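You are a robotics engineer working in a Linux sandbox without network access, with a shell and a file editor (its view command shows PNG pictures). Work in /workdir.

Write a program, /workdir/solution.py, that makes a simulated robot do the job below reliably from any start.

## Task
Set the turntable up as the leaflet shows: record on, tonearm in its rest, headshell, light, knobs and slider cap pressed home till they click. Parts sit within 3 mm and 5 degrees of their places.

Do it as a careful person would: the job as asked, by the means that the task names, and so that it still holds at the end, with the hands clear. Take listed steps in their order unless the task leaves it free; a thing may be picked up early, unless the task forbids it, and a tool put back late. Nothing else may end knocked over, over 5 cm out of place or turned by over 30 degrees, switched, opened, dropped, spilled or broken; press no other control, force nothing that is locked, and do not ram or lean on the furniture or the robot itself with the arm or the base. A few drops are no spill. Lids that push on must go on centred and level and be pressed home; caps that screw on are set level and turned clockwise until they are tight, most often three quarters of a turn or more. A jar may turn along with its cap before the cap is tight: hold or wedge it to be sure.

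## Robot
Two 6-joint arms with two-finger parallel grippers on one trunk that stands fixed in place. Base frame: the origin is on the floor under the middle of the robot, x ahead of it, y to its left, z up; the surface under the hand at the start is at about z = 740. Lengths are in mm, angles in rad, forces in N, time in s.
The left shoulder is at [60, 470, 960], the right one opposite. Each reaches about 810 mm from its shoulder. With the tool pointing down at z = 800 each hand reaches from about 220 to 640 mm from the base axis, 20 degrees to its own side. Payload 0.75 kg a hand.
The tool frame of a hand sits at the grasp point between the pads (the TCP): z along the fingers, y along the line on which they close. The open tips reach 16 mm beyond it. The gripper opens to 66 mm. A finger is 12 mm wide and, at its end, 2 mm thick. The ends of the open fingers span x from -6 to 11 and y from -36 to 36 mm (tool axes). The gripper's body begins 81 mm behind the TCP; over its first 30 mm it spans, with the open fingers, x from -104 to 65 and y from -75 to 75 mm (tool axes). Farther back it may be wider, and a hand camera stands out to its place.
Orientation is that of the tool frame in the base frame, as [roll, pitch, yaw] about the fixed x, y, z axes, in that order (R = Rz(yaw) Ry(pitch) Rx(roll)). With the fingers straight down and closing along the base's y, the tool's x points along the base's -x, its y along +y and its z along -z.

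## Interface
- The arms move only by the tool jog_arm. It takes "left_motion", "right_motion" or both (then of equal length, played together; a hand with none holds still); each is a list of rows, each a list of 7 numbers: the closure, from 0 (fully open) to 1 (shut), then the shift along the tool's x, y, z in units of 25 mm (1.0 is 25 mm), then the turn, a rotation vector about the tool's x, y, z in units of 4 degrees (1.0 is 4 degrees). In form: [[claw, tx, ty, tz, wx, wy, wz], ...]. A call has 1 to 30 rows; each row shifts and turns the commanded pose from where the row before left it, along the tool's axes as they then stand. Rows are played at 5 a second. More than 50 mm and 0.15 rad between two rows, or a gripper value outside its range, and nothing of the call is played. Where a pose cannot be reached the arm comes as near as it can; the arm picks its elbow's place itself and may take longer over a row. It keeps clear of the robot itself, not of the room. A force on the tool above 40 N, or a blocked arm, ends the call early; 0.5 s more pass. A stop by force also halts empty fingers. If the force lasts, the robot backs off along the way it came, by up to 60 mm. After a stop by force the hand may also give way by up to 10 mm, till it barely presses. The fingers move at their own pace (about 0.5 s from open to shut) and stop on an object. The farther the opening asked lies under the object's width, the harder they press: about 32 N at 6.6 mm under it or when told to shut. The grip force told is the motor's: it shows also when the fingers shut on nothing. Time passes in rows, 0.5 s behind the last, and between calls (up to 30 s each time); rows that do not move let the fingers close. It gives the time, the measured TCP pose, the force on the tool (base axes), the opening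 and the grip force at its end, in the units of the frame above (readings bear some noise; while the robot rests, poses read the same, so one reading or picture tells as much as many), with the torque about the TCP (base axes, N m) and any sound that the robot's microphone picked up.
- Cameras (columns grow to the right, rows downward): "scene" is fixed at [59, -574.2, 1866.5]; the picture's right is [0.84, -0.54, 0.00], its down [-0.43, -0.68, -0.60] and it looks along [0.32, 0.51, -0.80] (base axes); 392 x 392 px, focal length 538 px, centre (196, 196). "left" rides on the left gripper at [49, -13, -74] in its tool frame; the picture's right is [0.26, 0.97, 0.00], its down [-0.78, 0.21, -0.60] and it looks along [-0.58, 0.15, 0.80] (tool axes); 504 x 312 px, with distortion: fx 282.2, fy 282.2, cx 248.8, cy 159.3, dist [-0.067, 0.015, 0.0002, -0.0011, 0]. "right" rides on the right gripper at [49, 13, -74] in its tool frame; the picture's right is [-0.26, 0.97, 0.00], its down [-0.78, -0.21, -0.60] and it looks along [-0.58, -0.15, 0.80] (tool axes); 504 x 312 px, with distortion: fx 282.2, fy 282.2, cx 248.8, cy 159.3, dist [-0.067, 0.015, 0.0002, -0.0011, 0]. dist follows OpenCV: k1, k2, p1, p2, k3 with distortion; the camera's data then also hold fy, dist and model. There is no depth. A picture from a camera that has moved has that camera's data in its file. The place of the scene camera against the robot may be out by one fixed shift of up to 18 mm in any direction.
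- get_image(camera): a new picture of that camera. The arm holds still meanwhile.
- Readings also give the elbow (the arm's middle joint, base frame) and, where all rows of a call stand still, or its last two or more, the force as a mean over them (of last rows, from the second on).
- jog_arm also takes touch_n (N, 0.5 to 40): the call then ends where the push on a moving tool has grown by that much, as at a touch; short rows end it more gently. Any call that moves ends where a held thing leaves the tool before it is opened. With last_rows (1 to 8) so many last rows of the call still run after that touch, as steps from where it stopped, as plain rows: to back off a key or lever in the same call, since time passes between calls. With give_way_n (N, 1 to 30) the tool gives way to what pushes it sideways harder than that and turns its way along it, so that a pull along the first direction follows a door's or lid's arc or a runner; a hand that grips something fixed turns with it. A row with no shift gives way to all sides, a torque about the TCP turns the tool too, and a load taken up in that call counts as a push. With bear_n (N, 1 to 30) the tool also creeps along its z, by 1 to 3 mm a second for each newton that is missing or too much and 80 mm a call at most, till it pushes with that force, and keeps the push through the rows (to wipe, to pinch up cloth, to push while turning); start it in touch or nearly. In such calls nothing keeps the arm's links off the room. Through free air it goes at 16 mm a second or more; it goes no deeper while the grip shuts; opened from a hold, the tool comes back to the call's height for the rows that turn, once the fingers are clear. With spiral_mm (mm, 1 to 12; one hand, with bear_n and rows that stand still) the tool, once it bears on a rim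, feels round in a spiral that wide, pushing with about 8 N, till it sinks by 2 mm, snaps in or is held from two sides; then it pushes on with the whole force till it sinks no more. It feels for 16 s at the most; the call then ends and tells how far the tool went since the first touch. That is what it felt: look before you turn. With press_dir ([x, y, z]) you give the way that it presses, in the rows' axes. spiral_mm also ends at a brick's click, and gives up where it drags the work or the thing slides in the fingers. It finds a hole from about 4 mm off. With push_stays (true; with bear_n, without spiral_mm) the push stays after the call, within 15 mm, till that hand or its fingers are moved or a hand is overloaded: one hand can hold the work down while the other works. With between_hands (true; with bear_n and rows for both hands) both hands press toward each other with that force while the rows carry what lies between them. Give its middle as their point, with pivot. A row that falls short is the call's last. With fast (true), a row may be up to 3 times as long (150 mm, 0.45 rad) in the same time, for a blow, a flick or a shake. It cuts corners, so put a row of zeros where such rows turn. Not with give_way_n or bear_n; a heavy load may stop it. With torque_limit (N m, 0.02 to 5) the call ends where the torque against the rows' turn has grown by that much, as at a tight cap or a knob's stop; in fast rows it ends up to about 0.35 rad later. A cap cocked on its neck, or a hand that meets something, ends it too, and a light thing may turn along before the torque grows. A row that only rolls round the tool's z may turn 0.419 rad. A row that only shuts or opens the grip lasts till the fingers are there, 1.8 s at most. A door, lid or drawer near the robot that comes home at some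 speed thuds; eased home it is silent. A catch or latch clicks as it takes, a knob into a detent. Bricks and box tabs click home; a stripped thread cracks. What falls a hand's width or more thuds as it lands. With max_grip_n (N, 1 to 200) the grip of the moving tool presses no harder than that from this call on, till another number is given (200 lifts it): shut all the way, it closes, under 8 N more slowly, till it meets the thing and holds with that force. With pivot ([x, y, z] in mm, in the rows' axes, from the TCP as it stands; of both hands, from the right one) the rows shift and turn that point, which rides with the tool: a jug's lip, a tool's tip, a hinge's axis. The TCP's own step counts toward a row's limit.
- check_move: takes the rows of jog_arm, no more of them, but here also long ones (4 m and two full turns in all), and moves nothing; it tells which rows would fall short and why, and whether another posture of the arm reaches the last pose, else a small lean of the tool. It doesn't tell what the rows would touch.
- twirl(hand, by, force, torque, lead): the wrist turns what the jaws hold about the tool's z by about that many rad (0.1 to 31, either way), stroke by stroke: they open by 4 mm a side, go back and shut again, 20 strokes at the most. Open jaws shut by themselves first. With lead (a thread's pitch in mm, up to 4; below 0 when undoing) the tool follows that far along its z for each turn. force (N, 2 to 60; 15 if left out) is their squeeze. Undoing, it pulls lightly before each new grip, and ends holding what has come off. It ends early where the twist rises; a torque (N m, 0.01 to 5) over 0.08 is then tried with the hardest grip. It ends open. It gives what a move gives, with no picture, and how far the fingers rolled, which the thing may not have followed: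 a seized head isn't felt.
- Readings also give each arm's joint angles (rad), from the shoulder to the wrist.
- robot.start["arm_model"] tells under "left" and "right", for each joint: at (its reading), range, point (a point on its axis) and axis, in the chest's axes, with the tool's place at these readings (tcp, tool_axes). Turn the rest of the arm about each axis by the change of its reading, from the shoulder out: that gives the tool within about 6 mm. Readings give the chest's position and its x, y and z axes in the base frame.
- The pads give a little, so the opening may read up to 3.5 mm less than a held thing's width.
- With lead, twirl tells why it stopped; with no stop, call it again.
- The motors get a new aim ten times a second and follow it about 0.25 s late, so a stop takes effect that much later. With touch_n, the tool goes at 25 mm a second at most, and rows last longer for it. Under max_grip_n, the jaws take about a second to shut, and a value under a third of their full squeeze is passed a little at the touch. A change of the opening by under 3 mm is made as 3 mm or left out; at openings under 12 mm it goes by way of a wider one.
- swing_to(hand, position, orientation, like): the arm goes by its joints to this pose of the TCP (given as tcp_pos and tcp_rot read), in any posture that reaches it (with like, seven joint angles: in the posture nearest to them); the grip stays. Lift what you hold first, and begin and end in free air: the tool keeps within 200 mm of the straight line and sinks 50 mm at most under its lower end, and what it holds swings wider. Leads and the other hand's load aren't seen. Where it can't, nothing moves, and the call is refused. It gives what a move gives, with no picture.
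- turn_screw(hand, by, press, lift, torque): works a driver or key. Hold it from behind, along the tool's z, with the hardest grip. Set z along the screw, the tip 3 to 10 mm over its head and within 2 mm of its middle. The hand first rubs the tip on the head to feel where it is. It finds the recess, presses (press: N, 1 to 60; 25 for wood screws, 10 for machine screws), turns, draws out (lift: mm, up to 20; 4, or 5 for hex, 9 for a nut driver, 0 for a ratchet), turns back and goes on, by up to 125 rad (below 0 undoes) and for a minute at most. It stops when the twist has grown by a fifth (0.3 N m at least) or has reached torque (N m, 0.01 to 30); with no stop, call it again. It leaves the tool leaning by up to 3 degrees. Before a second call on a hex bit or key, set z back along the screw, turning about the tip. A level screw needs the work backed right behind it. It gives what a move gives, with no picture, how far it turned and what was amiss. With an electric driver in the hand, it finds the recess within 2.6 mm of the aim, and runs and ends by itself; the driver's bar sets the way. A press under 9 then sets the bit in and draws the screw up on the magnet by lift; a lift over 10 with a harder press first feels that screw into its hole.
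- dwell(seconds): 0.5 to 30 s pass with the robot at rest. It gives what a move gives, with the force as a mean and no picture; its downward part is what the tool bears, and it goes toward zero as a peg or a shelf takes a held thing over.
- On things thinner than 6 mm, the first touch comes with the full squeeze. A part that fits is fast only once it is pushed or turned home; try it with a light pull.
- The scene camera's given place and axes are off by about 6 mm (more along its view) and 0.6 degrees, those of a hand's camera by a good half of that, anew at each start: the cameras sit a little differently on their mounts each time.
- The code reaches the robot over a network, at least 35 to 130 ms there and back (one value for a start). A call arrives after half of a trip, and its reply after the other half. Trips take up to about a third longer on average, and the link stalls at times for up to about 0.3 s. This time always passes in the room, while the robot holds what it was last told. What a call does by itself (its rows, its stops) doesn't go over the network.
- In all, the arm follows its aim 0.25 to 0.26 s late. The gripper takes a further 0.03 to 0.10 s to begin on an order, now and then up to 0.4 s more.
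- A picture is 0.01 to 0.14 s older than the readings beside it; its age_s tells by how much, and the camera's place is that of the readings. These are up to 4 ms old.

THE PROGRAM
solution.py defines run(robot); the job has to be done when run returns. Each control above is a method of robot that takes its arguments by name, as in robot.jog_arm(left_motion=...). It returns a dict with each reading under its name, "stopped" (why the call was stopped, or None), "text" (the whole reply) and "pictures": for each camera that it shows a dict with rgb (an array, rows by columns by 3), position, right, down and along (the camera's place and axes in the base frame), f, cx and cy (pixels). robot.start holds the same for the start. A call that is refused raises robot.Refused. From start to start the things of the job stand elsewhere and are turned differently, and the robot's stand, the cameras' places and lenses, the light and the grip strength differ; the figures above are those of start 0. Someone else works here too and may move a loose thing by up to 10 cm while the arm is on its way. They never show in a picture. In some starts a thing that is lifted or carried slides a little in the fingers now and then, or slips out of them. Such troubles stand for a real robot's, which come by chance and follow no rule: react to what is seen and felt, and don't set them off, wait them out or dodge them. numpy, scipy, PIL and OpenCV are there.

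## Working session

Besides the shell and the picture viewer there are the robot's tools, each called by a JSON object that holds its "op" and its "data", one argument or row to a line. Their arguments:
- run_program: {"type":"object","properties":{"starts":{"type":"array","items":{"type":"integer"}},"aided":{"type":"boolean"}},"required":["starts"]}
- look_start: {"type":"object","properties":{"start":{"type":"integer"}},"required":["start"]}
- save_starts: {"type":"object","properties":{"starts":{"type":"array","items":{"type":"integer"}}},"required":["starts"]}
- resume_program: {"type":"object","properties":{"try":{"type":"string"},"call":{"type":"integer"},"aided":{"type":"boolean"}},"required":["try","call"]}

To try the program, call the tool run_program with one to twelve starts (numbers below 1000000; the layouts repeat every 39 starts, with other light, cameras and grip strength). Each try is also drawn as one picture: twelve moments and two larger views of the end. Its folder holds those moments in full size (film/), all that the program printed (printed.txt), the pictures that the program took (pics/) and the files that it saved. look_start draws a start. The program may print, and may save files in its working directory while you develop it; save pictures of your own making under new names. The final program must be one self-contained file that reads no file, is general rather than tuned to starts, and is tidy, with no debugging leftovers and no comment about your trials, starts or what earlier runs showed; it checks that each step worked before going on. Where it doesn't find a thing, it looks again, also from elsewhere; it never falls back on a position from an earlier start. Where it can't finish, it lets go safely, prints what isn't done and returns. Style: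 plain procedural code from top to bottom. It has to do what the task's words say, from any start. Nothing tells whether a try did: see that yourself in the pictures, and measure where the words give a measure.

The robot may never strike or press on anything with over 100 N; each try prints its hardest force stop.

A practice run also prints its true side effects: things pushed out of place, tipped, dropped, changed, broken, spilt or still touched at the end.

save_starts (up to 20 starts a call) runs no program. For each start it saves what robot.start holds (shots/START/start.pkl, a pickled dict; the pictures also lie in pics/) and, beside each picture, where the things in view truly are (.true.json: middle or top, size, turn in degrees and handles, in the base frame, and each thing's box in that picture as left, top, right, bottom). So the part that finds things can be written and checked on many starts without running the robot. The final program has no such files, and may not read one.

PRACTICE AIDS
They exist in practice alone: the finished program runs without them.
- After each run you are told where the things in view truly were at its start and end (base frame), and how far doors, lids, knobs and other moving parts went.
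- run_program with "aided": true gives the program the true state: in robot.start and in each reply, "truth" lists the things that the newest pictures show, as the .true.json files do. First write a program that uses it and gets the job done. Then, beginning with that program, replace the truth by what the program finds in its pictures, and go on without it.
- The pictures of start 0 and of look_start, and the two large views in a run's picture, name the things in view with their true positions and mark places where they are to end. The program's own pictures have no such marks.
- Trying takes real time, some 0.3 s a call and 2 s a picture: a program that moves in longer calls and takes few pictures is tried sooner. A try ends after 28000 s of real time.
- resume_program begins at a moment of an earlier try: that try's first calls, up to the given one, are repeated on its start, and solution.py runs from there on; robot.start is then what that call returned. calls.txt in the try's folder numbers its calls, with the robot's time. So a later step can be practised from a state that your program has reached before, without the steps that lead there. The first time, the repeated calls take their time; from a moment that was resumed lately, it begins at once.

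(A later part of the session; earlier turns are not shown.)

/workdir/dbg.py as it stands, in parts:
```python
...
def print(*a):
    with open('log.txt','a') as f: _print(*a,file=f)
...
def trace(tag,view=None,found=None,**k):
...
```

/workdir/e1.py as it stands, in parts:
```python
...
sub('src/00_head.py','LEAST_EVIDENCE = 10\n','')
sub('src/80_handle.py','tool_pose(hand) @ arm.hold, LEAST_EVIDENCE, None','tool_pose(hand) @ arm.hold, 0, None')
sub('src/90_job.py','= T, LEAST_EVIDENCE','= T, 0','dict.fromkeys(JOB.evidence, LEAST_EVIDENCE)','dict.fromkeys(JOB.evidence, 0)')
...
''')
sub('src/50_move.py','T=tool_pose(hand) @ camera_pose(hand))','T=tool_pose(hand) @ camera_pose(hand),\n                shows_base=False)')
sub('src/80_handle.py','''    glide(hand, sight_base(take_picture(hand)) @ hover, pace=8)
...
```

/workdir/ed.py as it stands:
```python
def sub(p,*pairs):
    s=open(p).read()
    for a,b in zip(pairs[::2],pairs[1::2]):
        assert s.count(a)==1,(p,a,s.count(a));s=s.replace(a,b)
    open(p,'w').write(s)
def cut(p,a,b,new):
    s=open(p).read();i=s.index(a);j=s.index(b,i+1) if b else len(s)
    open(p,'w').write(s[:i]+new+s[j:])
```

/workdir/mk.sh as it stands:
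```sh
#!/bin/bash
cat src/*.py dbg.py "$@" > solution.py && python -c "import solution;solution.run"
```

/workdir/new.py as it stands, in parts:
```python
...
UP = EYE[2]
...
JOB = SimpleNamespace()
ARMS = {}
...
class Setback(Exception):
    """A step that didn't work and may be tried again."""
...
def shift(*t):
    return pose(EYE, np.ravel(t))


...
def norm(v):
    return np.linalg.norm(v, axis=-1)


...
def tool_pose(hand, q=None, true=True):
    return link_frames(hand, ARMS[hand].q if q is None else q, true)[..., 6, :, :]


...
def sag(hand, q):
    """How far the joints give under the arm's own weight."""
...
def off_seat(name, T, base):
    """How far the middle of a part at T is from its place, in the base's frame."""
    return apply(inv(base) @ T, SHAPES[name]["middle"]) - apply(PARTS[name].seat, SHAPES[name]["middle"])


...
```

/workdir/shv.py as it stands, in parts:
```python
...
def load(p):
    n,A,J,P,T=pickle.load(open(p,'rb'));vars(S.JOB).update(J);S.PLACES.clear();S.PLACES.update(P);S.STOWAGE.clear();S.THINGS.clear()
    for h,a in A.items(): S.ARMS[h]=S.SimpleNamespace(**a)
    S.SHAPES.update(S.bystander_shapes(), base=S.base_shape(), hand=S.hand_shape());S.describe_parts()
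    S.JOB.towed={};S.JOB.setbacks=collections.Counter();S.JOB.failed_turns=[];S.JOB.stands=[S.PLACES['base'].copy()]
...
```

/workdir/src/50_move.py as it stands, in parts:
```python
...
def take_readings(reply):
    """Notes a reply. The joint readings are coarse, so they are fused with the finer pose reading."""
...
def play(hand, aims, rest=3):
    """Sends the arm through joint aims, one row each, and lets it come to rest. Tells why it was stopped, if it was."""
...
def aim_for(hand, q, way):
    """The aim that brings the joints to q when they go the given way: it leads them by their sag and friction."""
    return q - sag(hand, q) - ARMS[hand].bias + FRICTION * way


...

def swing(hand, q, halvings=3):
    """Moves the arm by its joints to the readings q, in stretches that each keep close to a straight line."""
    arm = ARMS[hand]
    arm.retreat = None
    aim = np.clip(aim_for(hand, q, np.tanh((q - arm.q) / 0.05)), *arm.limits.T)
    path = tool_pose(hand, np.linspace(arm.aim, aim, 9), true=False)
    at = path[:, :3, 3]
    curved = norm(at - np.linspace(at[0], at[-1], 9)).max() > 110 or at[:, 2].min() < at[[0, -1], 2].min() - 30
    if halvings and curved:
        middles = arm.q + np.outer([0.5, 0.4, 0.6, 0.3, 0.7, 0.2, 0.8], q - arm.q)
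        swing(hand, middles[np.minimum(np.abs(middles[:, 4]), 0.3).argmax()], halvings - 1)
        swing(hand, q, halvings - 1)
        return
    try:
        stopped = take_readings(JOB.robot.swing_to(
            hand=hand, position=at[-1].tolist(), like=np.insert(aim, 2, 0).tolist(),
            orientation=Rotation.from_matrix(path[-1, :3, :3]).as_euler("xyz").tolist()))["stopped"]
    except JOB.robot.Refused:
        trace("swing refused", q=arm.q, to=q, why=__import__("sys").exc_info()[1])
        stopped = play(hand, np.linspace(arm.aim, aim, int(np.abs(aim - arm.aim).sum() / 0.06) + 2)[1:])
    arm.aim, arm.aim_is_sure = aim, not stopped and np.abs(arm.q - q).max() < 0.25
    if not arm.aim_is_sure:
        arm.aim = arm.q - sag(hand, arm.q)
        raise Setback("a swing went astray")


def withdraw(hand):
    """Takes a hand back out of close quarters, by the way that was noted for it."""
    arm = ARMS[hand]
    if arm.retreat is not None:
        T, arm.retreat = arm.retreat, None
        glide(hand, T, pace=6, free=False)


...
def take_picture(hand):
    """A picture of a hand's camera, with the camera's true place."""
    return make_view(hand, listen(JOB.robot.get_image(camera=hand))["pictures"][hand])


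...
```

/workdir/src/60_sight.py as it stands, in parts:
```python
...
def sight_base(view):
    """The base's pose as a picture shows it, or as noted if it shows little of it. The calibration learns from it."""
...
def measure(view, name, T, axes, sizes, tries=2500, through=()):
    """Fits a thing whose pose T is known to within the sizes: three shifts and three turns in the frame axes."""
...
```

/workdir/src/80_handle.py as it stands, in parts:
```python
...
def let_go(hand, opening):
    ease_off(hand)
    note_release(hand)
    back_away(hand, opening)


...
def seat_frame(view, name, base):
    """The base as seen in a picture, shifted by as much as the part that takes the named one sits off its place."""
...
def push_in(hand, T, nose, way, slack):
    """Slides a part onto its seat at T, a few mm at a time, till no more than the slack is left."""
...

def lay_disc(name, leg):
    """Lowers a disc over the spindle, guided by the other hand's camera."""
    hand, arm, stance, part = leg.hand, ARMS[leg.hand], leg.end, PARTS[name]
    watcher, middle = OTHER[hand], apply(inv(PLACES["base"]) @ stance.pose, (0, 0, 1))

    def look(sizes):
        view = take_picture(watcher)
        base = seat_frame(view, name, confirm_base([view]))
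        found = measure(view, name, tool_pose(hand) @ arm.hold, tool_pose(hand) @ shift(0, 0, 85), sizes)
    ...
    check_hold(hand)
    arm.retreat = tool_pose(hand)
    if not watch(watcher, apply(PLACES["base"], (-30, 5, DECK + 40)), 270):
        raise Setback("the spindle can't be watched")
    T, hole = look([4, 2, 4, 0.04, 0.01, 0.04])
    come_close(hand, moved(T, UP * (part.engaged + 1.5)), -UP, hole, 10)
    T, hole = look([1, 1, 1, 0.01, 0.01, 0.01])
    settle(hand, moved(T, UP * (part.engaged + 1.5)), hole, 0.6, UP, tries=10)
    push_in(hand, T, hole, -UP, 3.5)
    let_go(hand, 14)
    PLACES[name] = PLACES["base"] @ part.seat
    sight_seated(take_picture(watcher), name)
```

```bash
cd /workdir && python - <<'E'
import pickle,numpy as np
np.set_printoptions(precision=1,suppress=True,linewidth=200)
L=pickle.load(open('runs/068_start221/log.pkl','rb'))[0]
last=None
for t,o in L:
    if t=='call' and o['n']>=690:
        for th in o['r'].get('truth',[]) or []:
            if th['name']=='slider cap':
                k=(tuple(th['centre']),th['tilt'])
                if k!=last: print(o['n'],o['name'],th)
                last=k
E
cat src/65_find.py src/67_survey.py
```

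```text
690 jog_arm {'name': 'slider cap', 'centre': [593.0, -355.0, 767.0], 'size': [14.0, 22.0, 17.0], 'yaw': 10.0, 'tilt': 90, 'foot_top_z': [759.0, 774.0], 'rel': array([368.4,  69.4, -13. ])}
692 swing_to {'name': 'slider cap', 'centre': [623.0, -354.0, 904.0], 'size': [14.0, 22.0, 17.0], 'yaw': -178.0, 'tilt': 91, 'foot_top_z': [894.0, 913.0], 'rel': array([364.7,  99.2, 124. ])}
693 swing_to {'name': 'slider cap', 'centre': [843.0, -327.0, 747.0], 'size': [14.0, 22.0, 17.0], 'yaw': 47.0, 'tilt': 91, 'foot_top_z': [740.0, 755.0], 'rel': array([318.7, 316. , -33. ])}
694 jog_arm {'name': 'slider cap', 'centre': [843.0, -327.0, 747.0], 'size': [14.0, 22.0, 17.0], 'yaw': 103.0, 'tilt': 90, 'foot_top_z': [740.0, 754.0], 'rel': array([318.7, 316. , -33. ])}
# ---------------------------------------------------------------- finding things wherever they lie

def base_mask(view):
    """The pixels that the base covers where it is noted."""
    mask = np.zeros(view["rgb"].shape[:2], np.uint8)
    if "base" in PLACES:
        body = SHAPES["base"]["edges"]["mid"][SHAPES["base"]["edges"]["piece"] == 0]
        X = apply(inv(view["T"]) @ PLACES["base"], body)
        pixels = project(view, X[norm(X[:, :2]) < 2 * X[:, 2]]).astype(np.int32)
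        if len(pixels):
            cv2.fillConvexPoly(mask, cv2.convexHull(pixels), 255)
    return cv2.dilate(mask, np.ones((7, 7)))


def colour_patches(view):
    """The hulls of each colour's patches, whole and cut off at the base's outline, and the pixels of bare table."""
    hue, depth, level = cv2.split(cv2.cvtColor(view["image"], cv2.COLOR_RGB2HSV))
    table = (np.abs(hue - 45) < 20) & (np.abs(depth - 0.3) < 0.2) & (level > 45)
    if table.sum() > 3000:
        JOB.table_colour = np.median(view["image"][table], 0)
    balanced = cv2.GaussianBlur(view["image"], (0, 0), 0.6) / JOB.table_colour * TABLE_TINT
    hsv = cv2.cvtColor(balanced.astype(np.float32), cv2.COLOR_RGB2HSV)
    hsv[..., 0] = (hsv[..., 0] + 30) % 360 - 30
    patches, table, off_base = {}, cv2.inRange(hsv, *TABLE_PAINT), ~base_mask(view)
    for colour, mask in [(colour, cv2.inRange(hsv, low, high)) for colour, low, high in PAINTS] + [("odd", ~table)]:
        mask = cv2.morphologyEx(mask, cv2.MORPH_OPEN, np.ones((2, 2)))
        hulls = [cv2.convexHull(contour)[:, 0].astype(np.float32) - 1 for pixels in (mask, mask & off_base)
                 for contour in cv2.findContours(pixels, cv2.RETR_CCOMP, cv2.CHAIN_APPROX_SIMPLE)[0]
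                 if cv2.contourArea(contour, True) < -15]
        patches.setdefault(colour, []).extend({hull.tobytes(): hull for hull in hulls}.values())
    return patches, cv2.erode(table, np.ones((7, 7)))


def middle_of(hull):
    m = cv2.moments(hull)
    return np.array([m["m10"], m["m01"]]) / m["m00"]


def on_level(view, pixel, z):
    """Where the sight line of a pixel meets a level plane."""
    line = view["T"][:3, :3] @ rays(view, pixel)[0]
    return view["T"][:3, 3] + line * (z - view["T"][2, 3]) / min(line[2], -0.05)


def find_base(view):
    """Finds the base anew, by the row of coloured rings round its knobs' shafts."""
    patches = colour_patches(view)[0]
    rings = [[on_level(view, middle_of(hull), TABLE + DECK + 6 * (colour + " knob" in JOB.seated))
              for hull in patches[colour]] for colour in KNOB_SPOTS]
    yellow_spot = shift(*KNOB_SPOTS["yellow"], DECK)
    for red, yellow, blue in product(*rings):
        if abs(norm(red - blue) - 100) < 18 and norm(red + blue - 2 * yellow) < 22:
            row = pose(rz(heading(red - blue) - 90), [*(red + yellow + blue)[:2] / 3, TABLE + DECK])
            spread = carry_matrix(yellow_spot) * [3, 3, 3, 0.03, 0.03, 0.04]
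            found = fit_base(view, inv(view["T"]) @ row @ inv(yellow_spot), spread)
            if found["support"] > 0.7 and found["count"] > 100:
                add_stand(view["T"] @ found["T"])
                add_sighting(view, found, len(JOB.stands) - 1)
                return True
    return False


def floor_under(view, pixel, height):
    """The level of the highest top on which a thing may lie that is seen at the pixel, that high above its foot."""
    floors = [TABLE]
    for name in PLACES.keys() & PERCHES:
        slab = SHAPES[name]["solids"][0]
        top = apply(PLACES[name], slab["points"])[:, 2].max()
        foot = on_level(view, pixel, top + height) - (height + 0.5) * UP
        if distance_to(slab, apply(inv(PLACES[name]), foot)[None])[0] < 0:
            floors.append(top)
    return max(floors)


def patch_poses(view, hull, form, rest, handled):
    """The poses in which a shape in that rest would best fill a patch of its colour, with how well they do."""
    points, area, pixel, eye = form["painted"], cv2.contourArea(hull), middle_of(hull), inv(view["T"])
    middle = (points.min(0) + points.max(0)) / 2
    mark = apply(rest, middle)
    at = on_level(view, pixel, mark[2] + (floor_under(view, pixel, mark[2]) if handled else TABLE))
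    share = area / np.pi / (view["f"] * norm(points - middle).max() / apply(eye, at)[2]) ** 2
    if abs(at[0] - 480) > 330 or abs(at[1]) > 600 or not 0.04 < share < 1.7:
        return []
    rated = []
    for turn in range(0, 360 // form["order"] if abs(rest[2, 2]) > 0.99 else 360, 15):
        T = pose(rz(turn), at) @ shift(-mark) @ rest
        drawn = cv2.convexHull(project(view, apply(eye @ T, points)).astype(np.float32))
        shared = cv2.intersectConvexConvex(drawn, hull)[0]
        rated.append((shared / (area + cv2.contourArea(drawn) - shared), T))
    return sorted(rated, key=lambda rating: -rating[0])[:4]


def guesses(view, patches, name):
    """Poses at which a thing may stand, with how far off they may be in mm and in rad."""
    if name in PLACES:
        yield PLACES[name], 3, 0.06
    for thing, stand, T in STOWAGE:
        if name == thing and stand in PLACES and (name in DISCS or name not in JOB.handled):
            yield PLACES[stand] @ T, 5, 0.04
        if name == stand == "rack" and thing in PLACES and abs(PLACES[thing][2, 2]) < 0.3:
            yield pose(rz(heading(PLACES[thing][:3, 2]) + 90), PLACES[thing][:3, 3]) @ shift(-T[:3, 3]), 5, 0.04
    if name == "leaflet":
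        for y in (-100, 0, 100):
            yield pose(rz(-90), PLACES["base"][:3, 3] + (280, y, 0)), 35, 0.12
    form, handled = SHAPES[name], name in JOB.handled
    rests = form["rests"] + form["falls"] if handled else form["rests"][:1]
    for hull in patches.get(form["paint"], ()):
        rated = [rating for rest in rests for rating in patch_poses(view, hull, form, rest, handled)]
        least = max([0.5] + [share - 0.12 for share, _ in rated])
        yield from ((T, 2 + form["radius"] / 20, 0.15) for share, T in rated if share > least)


def is_near(name, A, B):
    """Whether two poses of a thing are about the same."""
    form = SHAPES[name]
    axes = [2] if form["order"] > 6 else [0, 2]
    return norm(apply(A, form["middle"]) - apply(B, form["middle"])) < 4 and norm((A - B)[:3, axes].T).max() < 0.2


def overlap(name, T, other):
    """Whether a thing at T would stand where another one is noted."""
    if other in (name, "unseen") or any({name, other} == {thing, stand} for thing, stand, _ in STOWAGE):
        return False
    middle = apply(inv(PLACES[other]) @ T, SHAPES[name]["middle"])[None]
    return min(distance_to(s, middle)[0] for s in SHAPES[other]["solids"]) < 4


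def take_stock(view, names):
    """Notes the loose things that a picture shows better than they were seen before, and where it shows the table."""
    patches, bare = colour_patches(view)
    for name in names:
        tried = []
        for T, doubt, turn in guesses(view, patches, name) if name not in JOB.seated and not holder(name) else ():
            rivals = [other for other in PLACES if overlap(name, T, other)]
            if any(other not in JOB.evidence for other in rivals) or any(is_near(name, T, other) for other in tried):
                continue
            found = measure_lying(view, name, T, doubt, turn, int(150 * doubt), rivals)
            tried += [found.T if found.good else T]
            to_beat = [JOB.evidence.get(other, 0) for other in [name, *rivals]]
            least = np.clip(SHAPES[name]["radius"] / 3, 10, 22)
            if found.support > LEAST_SUPPORT.get(name, 0.7) and found.evidence > max(least, *to_beat):
                for other in rivals:
                    forget(other)
                PLACES[name], JOB.evidence[name] = found.T, found.evidence
                JOB.ends_known.discard(name)
    grid = np.array(list(product(range(100, 900, 10), range(-600, 600, 10), [TABLE])))
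    pixels = project(view, apply(inv(view["T"]), grid))
    JOB.bare_table = np.vstack([JOB.bare_table, grid[in_picture(view, pixels) & (pick_pixels(bare, pixels) > 250), :2]])


def forget(name):
    JOB.ends_known.discard(name)
    if name in PLACES:
        JOB.last_seen[name] = PLACES[name]
    for notes in (PLACES, JOB.evidence, JOB.seated):
        notes.pop(name, None)


def views_of(spots, distance=400, line=-UP, height=0):
    """Pictures of spots on the table from well above, each taken by the nearer of the empty hands."""
    for x, y in spots:
        for hand in nearer_first((x, y)):
            if not ARMS[hand].held and watch(hand, np.array([x, y, TABLE + height]), distance, line):
                yield take_picture(hand)
                break


def search_spots(near):
    """Spots from which the whole table is seen, beginning with those nearest to a point."""
    return sorted(SURVEY, key=lambda spot: norm(spot - near[:2]))


def tell_ends_apart(name):
    """Looks closely at a part's ends, to tell its top from its foot."""
    middle = apply(PLACES[name], SHAPES[name]["middle"])
    poses, votes = [PLACES[name], PLACES[name] @ end_for_end(SHAPES[name])], np.zeros(2)
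    for side in (1, -1):
        for view in views_of([middle[:2]], 200, side * poses[0][:3, 2] * [1, 1, 0] - UP):
            votes += [measure_lying(view, name, T, 3, 0.08).evidence for T in poses]
    trace("ends", votes=votes)
    PLACES[name] = poses[votes.argmax()]
    if votes.max() < 20:
        raise Missing(name)
    JOB.ends_known.add(name)


def look_for_base(near):
    for distance in (400, 340):
        if any(find_base(view) for view in views_of([near[:2], *search_spots(near)], distance)):
            return
    raise Setback("the base isn't to be seen")


def look_for(name):
    """Looks for a thing from several sides, first where it is likely to be and then all over the table."""
    kin = [other for *pair, _ in STOWAGE if name in pair for other in pair if other in PLACES]
    near = JOB.last_seen.get(name, PLACES[(*kin, "base")[0]])[:3, 3]
    for spots, (distance, line) in product(([near[:2]], search_spots(near)), OUTLOOKS):
        for view in views_of(spots, distance, line):
            sight_base(view)
            take_stock(view, THINGS)
            if name in PLACES:
                return
    JOB.handled.add(name)
    raise Setback(f"the {name} isn't to be seen")


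def tour(hand):
    """Pictures of the base from several sides and in several postures, which teach how the arm truly stands."""
    park(OTHER[hand])
    nudges = list(product(range(-30, 31, 15), (-10, 0, 10, 20), (-20, 0, 20)))
    for spot, distance, side, tilt, spin in TOUR:
        target = apply(PLACES["base"], (*spot, DECK))
        azimuth = heading(target - SHOULDERS[hand]) + side
        turns = [tool_turn(azimuth + a, tilt + b, spin + c) for a, b, c in nudges]
        if go_to_view(hand, target, distance, turns, np.abs(nudges) @ [1, 2, 1] / 15):
            view = take_picture(hand)
            try:
                sight_base(view)
            except Missing:
                if not find_base(view):
                    look_for_base(target)
            yield view


def get_bearings():
    """Finds the base, calibrates both arms on it and notes what lies on the table."""
    PLACES["unseen"] = shift(0, 0, TABLE)
    for hand in ARMS:
        sight_fingers(make_view(hand, JOB.robot.start["pictures"][hand]))
    look_for_base(np.array([500, -60]))
    views = [*tour("right"), *tour("left")]
    for view in views:
        view["T"] = tool_pose(view["hand"], view["q"]) @ camera_pose(view["hand"])
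    survey = []
    for view in views_of(SURVEY):
        take_stock(view, THINGS)
        survey.append(view)
    for view in survey + views:
        take_stock(view, [name for name in THINGS if name not in PLACES or name in ("rack", "leaflet")])
    for name in THINGS:
        if name not in PLACES:
            trace("look again", name=name)
            with suppress(Setback):
                look_for(name)
    del PLACES["unseen"]
```

```bash
cd /workdir && cat > drops.py <<'E'
import pickle,glob,re,os,numpy as np
np.set_printoptions(precision=0,suppress=True,linewidth=200)
for d in sorted(glob.glob('runs/0[4-6]*_start*')):
    f=d+'/log.txt'
    if not os.path.exists(f): continue
    t=open(f).read()
    ev=re.findall(r'call (\d+) (\w+)[^\n]*left the tool[^\n]*',t)
    if not ev: continue
    snaps=[(int(a),b) for a,b in re.findall(r'SNAP (\d+) ([\w ]+)',t)]
    for n,name in ev:
        n=int(n);part=[b for a,b in snaps if a<=n][-1:] 
        nxt=[a for a,b in snaps if a>n][:1]
        print(d[5:],n,name,part,'next part after',nxt[0]-n if nxt else None, 'END ok' if 'is set up' in t else 'FAIL' if 'Not done' in t else '?')
E
python drops.py; ls -d runs/0[4-6]*_start*/log.txt | wc -l
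```

```text
041_start144 131 swing_to ['platter'] next part after 31 END ok
041_start147 132 swing_to ['platter'] next part after 30 END ok
042_start141 87 swing_to ['hub'] next part after 38 END ok
043_start213 130 swing_to ['platter'] next part after 31 FAIL
043_start214 99 swing_to ['hub'] next part after 36 END ok
043_start214 251 jog_arm ['record'] next part after 35 END ok
044_start212 85 jog_arm ['hub'] next part after 22 END ok
044_start219 90 swing_to ['hub'] next part after 43 END ok
044_start221 124 swing_to ['hub'] next part after None FAIL
045_start228 873 swing_to ['cap'] next part after 78 END ok
045_start229 554 swing_to ['headshell'] next part after 67 FAIL
045_start229 853 swing_to ['blue knob'] next part after None FAIL
047_start231 343 swing_to ['counterweight'] next part after 58 END ok
047_start242 106 jog_arm ['hub'] next part after 58 END ok
048_start256 286 jog_arm ['counterweight'] next part after 50 END ok
049_start263 84 swing_to ['hub'] next part after 36 END ok
057_start321 119 jog_arm ['counterweight'] next part after None FAIL
060_start337 98 swing_to ['hub'] next part after 70 END ok
060_start337 113 swing_to ['hub'] next part after 55 END ok
060_start337 126 jog_arm ['hub'] next part after 42 END ok
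060_start376 98 swing_to ['hub'] next part after 41 END ok
060_start376 148 jog_arm ['platter'] next part after 56 END ok
061_start335 129 jog_arm ['platter'] next part after 39 FAIL
068_start19 98 jog_arm ['hub'] next part after 48 END ok
068_start221 693 swing_to ['cap'] next part after None FAIL
068_start376 269 jog_arm ['record'] next part after None FAIL
150
```

```bash
cd /workdir && python - <<'E'
import pickle,numpy as np
np.set_printoptions(precision=1,suppress=True,linewidth=200)
L=pickle.load(open('runs/068_start24/log.pkl','rb'))[0]
prev=None;D=[]
for t,o in L:
    if t=='call' and o['name']!='get_image':
        r=o['r']
        if o['name']=='swing_to' and prev is not None:
            h=o['args']['hand']
            dq=np.abs(np.subtract(r[h+'_joint angles'],prev[h+'_joint angles'])).max();dx=np.linalg.norm(np.subtract(r[h+'_tcp_pos'],prev[h+'_tcp_pos']))
            D.append((dq,dx,r['clock']-prev['clock'],pn==o['n']-1))
        prev=r;pn=o['n']
D=np.array([d for d in D if d[3]])
for lo,hi in zip([0,.1,.2,.3,.5,.8,1.2,2,3],[.1,.2,.3,.5,.8,1.2,2,3,9]):
    m=(D[:,0]>=lo)&(D[:,0]<hi)
    if m.any(): print(lo,hi,m.sum(),'dx',np.median(D[m,1]).round(),'t',np.percentile(D[m,2],[0,20,50]))
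E
```

```text
0.1 0.2 6 dx 52.0 t [0.9 0.9 1. ]
0.2 0.3 4 dx 121.0 t [1.  1.1 1.1]
0.3 0.5 8 dx 99.0 t [1.1 1.1 1.3]
0.5 0.8 24 dx 294.0 t [1.2 1.4 1.5]
0.8 1.2 12 dx 195.0 t [1.5 1.6 1.8]
1.2 2 14 dx 299.0 t [1.7 1.9 2.1]
2 3 17 dx 179.0 t [2.3 2.4 2.5]
3 9 2 dx 171.0 t [3.  3.3 3.7]
```

```bash
cd /workdir && cp -r src src_bak68 && cat ed.py && python - <<'E'
from ed import *
cut('src/50_move.py','def swing(hand, q, halvings=3):','def withdraw(hand):','''def small_steps(a, b):
    """Joint aims from a to b that are at most a row apart."""
    return np.linspace(a, b, int(np.abs(b - a) @ [18, 18, 14, 8, 8, 8]) + 2)[1:]


def swing_to(hand, aim):
    """Takes an arm to a joint aim in one go. Tells why it was stopped, if it was."""
    arm, T = ARMS[hand], tool_pose(hand, aim, true=False)
    try:
        reply = JOB.robot.swing_to(hand=hand, position=T[:3, 3].tolist(), like=np.insert(aim, 2, 0).tolist(),
                                   orientation=Rotation.from_matrix(T[:3, :3]).as_euler("xyz").tolist())
    except JOB.robot.Refused:
        trace("swing refused", q=arm.q, to=aim, why=__import__("sys").exc_info()[1])
        return play(hand, small_steps(arm.aim, aim))
    arm.aim = aim
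    return take_readings(reply)["stopped"]


def carry_to(hand, aim):
    """Like swing_to, but slowly, as befits a hand with a part in it. Rows can't take the wrist through straight."""
    aims = small_steps(ARMS[hand].aim, aim)
    straight = np.flatnonzero(np.abs(aims[:, 4]) < 0.25)
    if not len(straight):
        return play(hand, aims)
    return (play(hand, aims[:straight[0]], rest=1) or swing_to(hand, aims[straight[-1]])
            or play(hand, aims[straight[-1] + 1:], rest=1))


def swing(hand, q, halvings=3):
    """Moves the arm by its joints to the readings q, in stretches that each keep close to a straight line."""
    arm = ARMS[hand]
    arm.retreat = None
    aim = np.clip(aim_for(hand, q, np.tanh((q - arm.q) / 0.05)), *arm.limits.T)
    at = tool_pose(hand, np.linspace(arm.aim, aim, 9), true=False)[:, :3, 3]
    curved = norm(at - np.linspace(at[0], at[-1], 9)).max() > 110 or at[:, 2].min() < at[[0, -1], 2].min() - 30
    if halvings and curved:
        middles = arm.q + np.outer([0.5, 0.4, 0.6, 0.3, 0.7, 0.2, 0.8], q - arm.q)
        swing(hand, middles[np.minimum(np.abs(middles[:, 4]), 0.3).argmax()], halvings - 1)
        swing(hand, q, halvings - 1)
        return
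    stopped = (carry_to if arm.held and arm.aim_is_sure else swing_to)(hand, aim)
    arm.aim_is_sure = not stopped and np.abs(arm.q - q).max() < 0.25
    if not arm.aim_is_sure:
        arm.aim = arm.q - sag(hand, arm.q)
        raise Setback("a swing went astray")


''')
sub('src/80_handle.py','''    push_in(hand, T, hole, -UP, 3.5)
    let_go(hand, 14)
''','''    push_in(hand, T, hole, -UP, 3.5)
    view = take_picture(watcher)
    base = seat_frame(view, name, sight_base(view))
    found = measure(view, name, tool_pose(hand) @ arm.hold, tool_pose(hand) @ shift(0, 0, 85), [3, 2, 3, 0.04, 0.02, 0.04])
    trace("lowered", off=off_seat(name, found.T, base))
    if found.good and norm(off_seat(name, found.T, base)[:2]) > 3 and JOB.setbacks[name] < 6:
        arm.hold = inv(tool_pose(hand)) @ found.T
        raise Setback(f"the {name} has missed the spindle")
    let_go(hand, 14)
''')
E
sed -n '/^def swing(/,/^def withdraw/p' src/50_move.py | tail -8; cat src/60_sight.py
```

```text
def sub(p,*pairs):
    s=open(p).read()
    for a,b in zip(pairs[::2],pairs[1::2]):
        assert s.count(a)==1,(p,a,s.count(a));s=s.replace(a,b)
    open(p,'w').write(s)
def cut(p,a,b,new):
    s=open(p).read();i=s.index(a);j=s.index(b,i+1) if b else len(s)
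    open(p,'w').write(s[:i]+new+s[j:])
    stopped = (carry_to if arm.held and arm.aim_is_sure else swing_to)(hand, aim)
    arm.aim_is_sure = not stopped and np.abs(arm.q - q).max() < 0.25
    if not arm.aim_is_sure:
        arm.aim = arm.q - sag(hand, arm.q)
        raise Setback("a swing went astray")


def withdraw(hand):
# ---------------------------------------------------------------- measuring things that are about where expected

def holder(name):
    return next((hand for hand, arm in ARMS.items() if arm.held == name), None)


def blockers_in(view, but):
    """The fingers and all things other than the named ones, as they stand in a camera's frame."""
    eye = inv(view["T"])
    found = [(finger_shape(view["width"]), inv(camera_pose(view["hand"])), 0.8)]
    found += [(SHAPES[name], eye @ T, -0.5 if name == "base" else 0.3) for name, T in PLACES.items()
              if name not in (*but, "unseen")]
    for hand, arm in ARMS.items():
        if arm.held not in (None, *but):
            found.append((SHAPES[arm.held], eye @ tool_pose(hand) @ arm.hold, 1.5))
        if hand != view["hand"]:
            found += [(form, eye @ tool_pose(hand), 2) for form in (finger_shape(arm.width), SHAPES["hand"])]
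    return found


def add_sighting(view, found, stand):
    JOB.sightings.append(dict(hand=view["hand"], q=view["q"], stand=stand, T=found["T"],
                              information=found["information"]))
    calibrate()
    view["T"] = tool_pose(view["hand"], view["q"]) @ camera_pose(view["hand"])
    if JOB.stands:
        note_base(JOB.stands[-1])


def add_stand(T):
    """Notes that the base now stands somewhere else."""
    JOB.stands.append(pose(rz(heading(T[:3, 0])), [*T[:2, 3], TABLE]))


def sight_fingers(view):
    """Measures how the camera sits against the fingers."""
    eye = ARMS[view["hand"]].camera
    found = fit(view, finger_shape(view["width"]), inv(eye), carry_matrix(eye) * ERROR_SPREADS[7], tries=4000)
    if found["support"] > 0.7:
        add_sighting(view, found, None)
    return found["support"] > 0.7


def note_base(base):
    """Notes where the base and the parts that sit on it are."""
    PLACES["base"] = base
    for name, T in JOB.seated.items():
        PLACES[name] = base @ T


def fit_base(view, T, spread):
    """Fits the base, with the parts on it hiding what is behind them. A good fit is then freed of the guess's pull."""
    covers = [dict(s, middle=apply(seat, s["middle"]), planes=s["planes"] @ inv(seat))
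              for name, seat in JOB.seated.items() for s in SHAPES[name]["solids"]]
    form = dict(SHAPES["base"], solids=SHAPES["base"]["solids"] + covers)
    blockers = blockers_in(view, ["base", *JOB.seated])
    found = fit(view, form, T, spread, blockers, tries=6000, keep=3)
    trace("base", view, found)
    if found["support"] > 0.7 and found["count"] > 100:
        freed = refine(view, form, found["T"], found["T"], 3 * spread, blockers, (1, 0.7))
        found.update(T=freed["T"], information=freed["information"])
    return found


def pins_down(found):
    """Whether a fit fixes a thing's place on the table in all directions, which a straight edge alone doesn't."""
    on_table = np.eye(6)[:, [0, 1, 5]] * [1, 1, 0.01]
    return np.linalg.eigvalsh(on_table.T @ found["information"] @ on_table)[0] > 4


def sight_base(view):
    """The base's pose as a picture shows it, or as noted if it shows little of it. The calibration learns from it."""
    expected, A, noise = sighting_slopes(view["hand"], view["q"], len(JOB.stands) - 1)
    for slide in (0, 7):
        doubt = 2 * A @ JOB.doubt @ A.T + 16 * noise + slide ** 2 * np.diag([1, 1, 0, 0, 0, 3e-5])
        found = fit_base(view, expected, np.linalg.cholesky(doubt))
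        if found["count"] < 60:
            break
        if found["support"] > 0.7 and (slide or found["surprise"] < 4):
            if slide:
                add_stand(view["T"] @ found["T"])
            if slide or found["count"] > 100:
                add_sighting(view, found, len(JOB.stands) - 1)
            view["shows_base"] = pins_down(found)
            return view["T"] @ found["T"]
    if found["count"] > 90 and found["support"] < 0.42 - 0.12 * JOB.false_alarms:
        raise Missing("base")
    return PLACES["base"]


def measure(view, name, T, axes, sizes, tries=2500, through=()):
    """Fits a thing whose pose T is known to within the sizes: three shifts and three turns in the frame axes."""
    spread = carry_matrix(inv(T) @ axes) * sizes
    found = fit(view, SHAPES[name], inv(view["T"]) @ T, spread, blockers_in(view, [name, *through]), tries)
    trace(name, view, found)
    return SimpleNamespace(T=view["T"] @ found["T"], support=found["support"], count=found["count"],
                           evidence=found["evidence"], good=found["support"] > 0.6 and found["count"] > 25)


def measure_lying(view, name, T, doubt, turn, tries=2500, through=()):
    """Fits a thing within doubt mm and turn rad of T. It lies level, unless it has come down on another thing."""
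    perched = name in JOB.handled and apply(T, SHAPES[name]["points"])[:, 2].min() > TABLE + 5
    rise, tilt = (1, 0.03) if name in DISCS else (2, 0.12) if perched else (1, 0.008)
    axes = shift(apply(T, SHAPES[name]["middle"]))
    found = measure(view, name, T, axes, [doubt, doubt, rise, tilt, tilt, turn], tries, through)
    if name == "platter" and found.good:
        spoke_turns = [found.T @ pose(rz(angle)) for angle in range(-60, 60, 10)]
        fits = [measure(view, name, T, axes, [0.3, 0.3, 0.3, 0.002, 0.002, 0.1], 100, through) for T in spoke_turns]
        found = max(fits, key=lambda candidate: candidate.evidence)
    return found


def sight_lying(view, name):
    """Measures a thing that lies near its noted place, and notes the new one."""
    for doubt, turn in ((3, 0.06), (7, 0.2)):
        found = measure_lying(view, name, PLACES[name], doubt, turn)
        if found.good:
            PLACES[name], JOB.evidence[name] = found.T, found.evidence
            return
    raise Missing(name)


def sight_from_aside(view, hand, tool):
    """Measures along the sight line of a hand's own camera, with the other hand's picture, how a part sits in it."""
    arm = ARMS[hand]
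    at, own_line = apply(tool, TIP - [0, 0, 5]), tool[:3, :3] @ ry(SIGHT_SLANT)[:, 2]
    across = unit(np.cross(at - view["T"][:3, 3], own_line))
    axes = pose(np.c_[across, np.cross(own_line, across), own_line], at)
    found = measure(view, arm.held, tool @ arm.hold, axes, [0.8, 0.3, 3, 0.012, 0.05, 0.01])
    if found.good:
        trace("aside", change=step_of(inv(axes) @ found.T @ inv(tool @ arm.hold) @ axes))
        arm.hold = inv(tool) @ found.T
    return found.good


def sight_held(view, hand):
    """Measures how a part sits in a hand. A picture tells little about how far away a small part is."""
    arm, tool = ARMS[hand], tool_pose(hand)
    depth = min(2, (SHAPES[arm.held]["radius"] / 40) ** 2)
    for sizes in ([2, 0.6, depth, 0.025, 0.06, 0.025], [6, 1, 3 * depth + 1, 0.12, 0.3, 0.15]):
        found = measure(view, arm.held, tool @ arm.hold, tool @ pose(ry(SIGHT_SLANT), TIP - [0, 0, 5]), sizes)
        if found.good:
            trace("hold", change=step_of(inv(tool) @ found.T @ inv(arm.hold)))
            arm.hold = inv(tool) @ found.T
            return True
    return False
```

```bash
cd /workdir && python - <<'E'
from ed import *
cut('src/80_handle.py','''    view = take_picture(watcher)
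    base = seat_frame(view, name, sight_base(view))
    found = measure(view, name, tool_pose(hand) @ arm.hold, tool_pose(hand) @ shift(0, 0, 85), [3''','''    let_go(hand, 14)
''','''    if JOB.setbacks[name] < 6:
        check_lowered(take_picture(watcher), hand)
''')
sub('src/80_handle.py','''def lay_disc(name, leg):''','''def check_lowered(view, hand):
    """Makes sure, before a disc is let go, that it hasn't shifted in the fingers and come down beside its place."""
    arm, tool = ARMS[hand], tool_pose(hand)
    base = seat_frame(view, arm.held, sight_base(view))
    found = measure(view, arm.held, tool @ arm.hold, tool @ shift(0, 0, 85), [3, 2, 3, 0.04, 0.02, 0.04])
    trace("lowered", off=off_seat(arm.held, found.T, base))
    if found.good and norm(off_seat(arm.held, found.T, base)[:2]) > 3:
        arm.hold = inv(tool) @ found.T
        raise Setback(f"the {arm.held} has missed the spindle")


def lay_disc(name, leg):''')
E
tail -12 src/80_handle.py; cat resume.txt; ./mk.sh
```

```text
    T, hole = look([4, 2, 4, 0.04, 0.01, 0.04])
    come_close(hand, moved(T, UP * (part.engaged + 1.5)), -UP, hole, 10)
    T, hole = look([1, 1, 1, 0.01, 0.01, 0.01])
    settle(hand, moved(T, UP * (part.engaged + 1.5)), hole, 0.6, UP, tries=10)
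    push_in(hand, T, hole, -UP, 3.5)
    if JOB.setbacks[name] < 6:
        check_lowered(take_picture(watcher), hand)
    let_go(hand, 14)
    PLACES[name] = PLACES["base"] @ part.seat
    sight_seated(take_picture(watcher), name)
```

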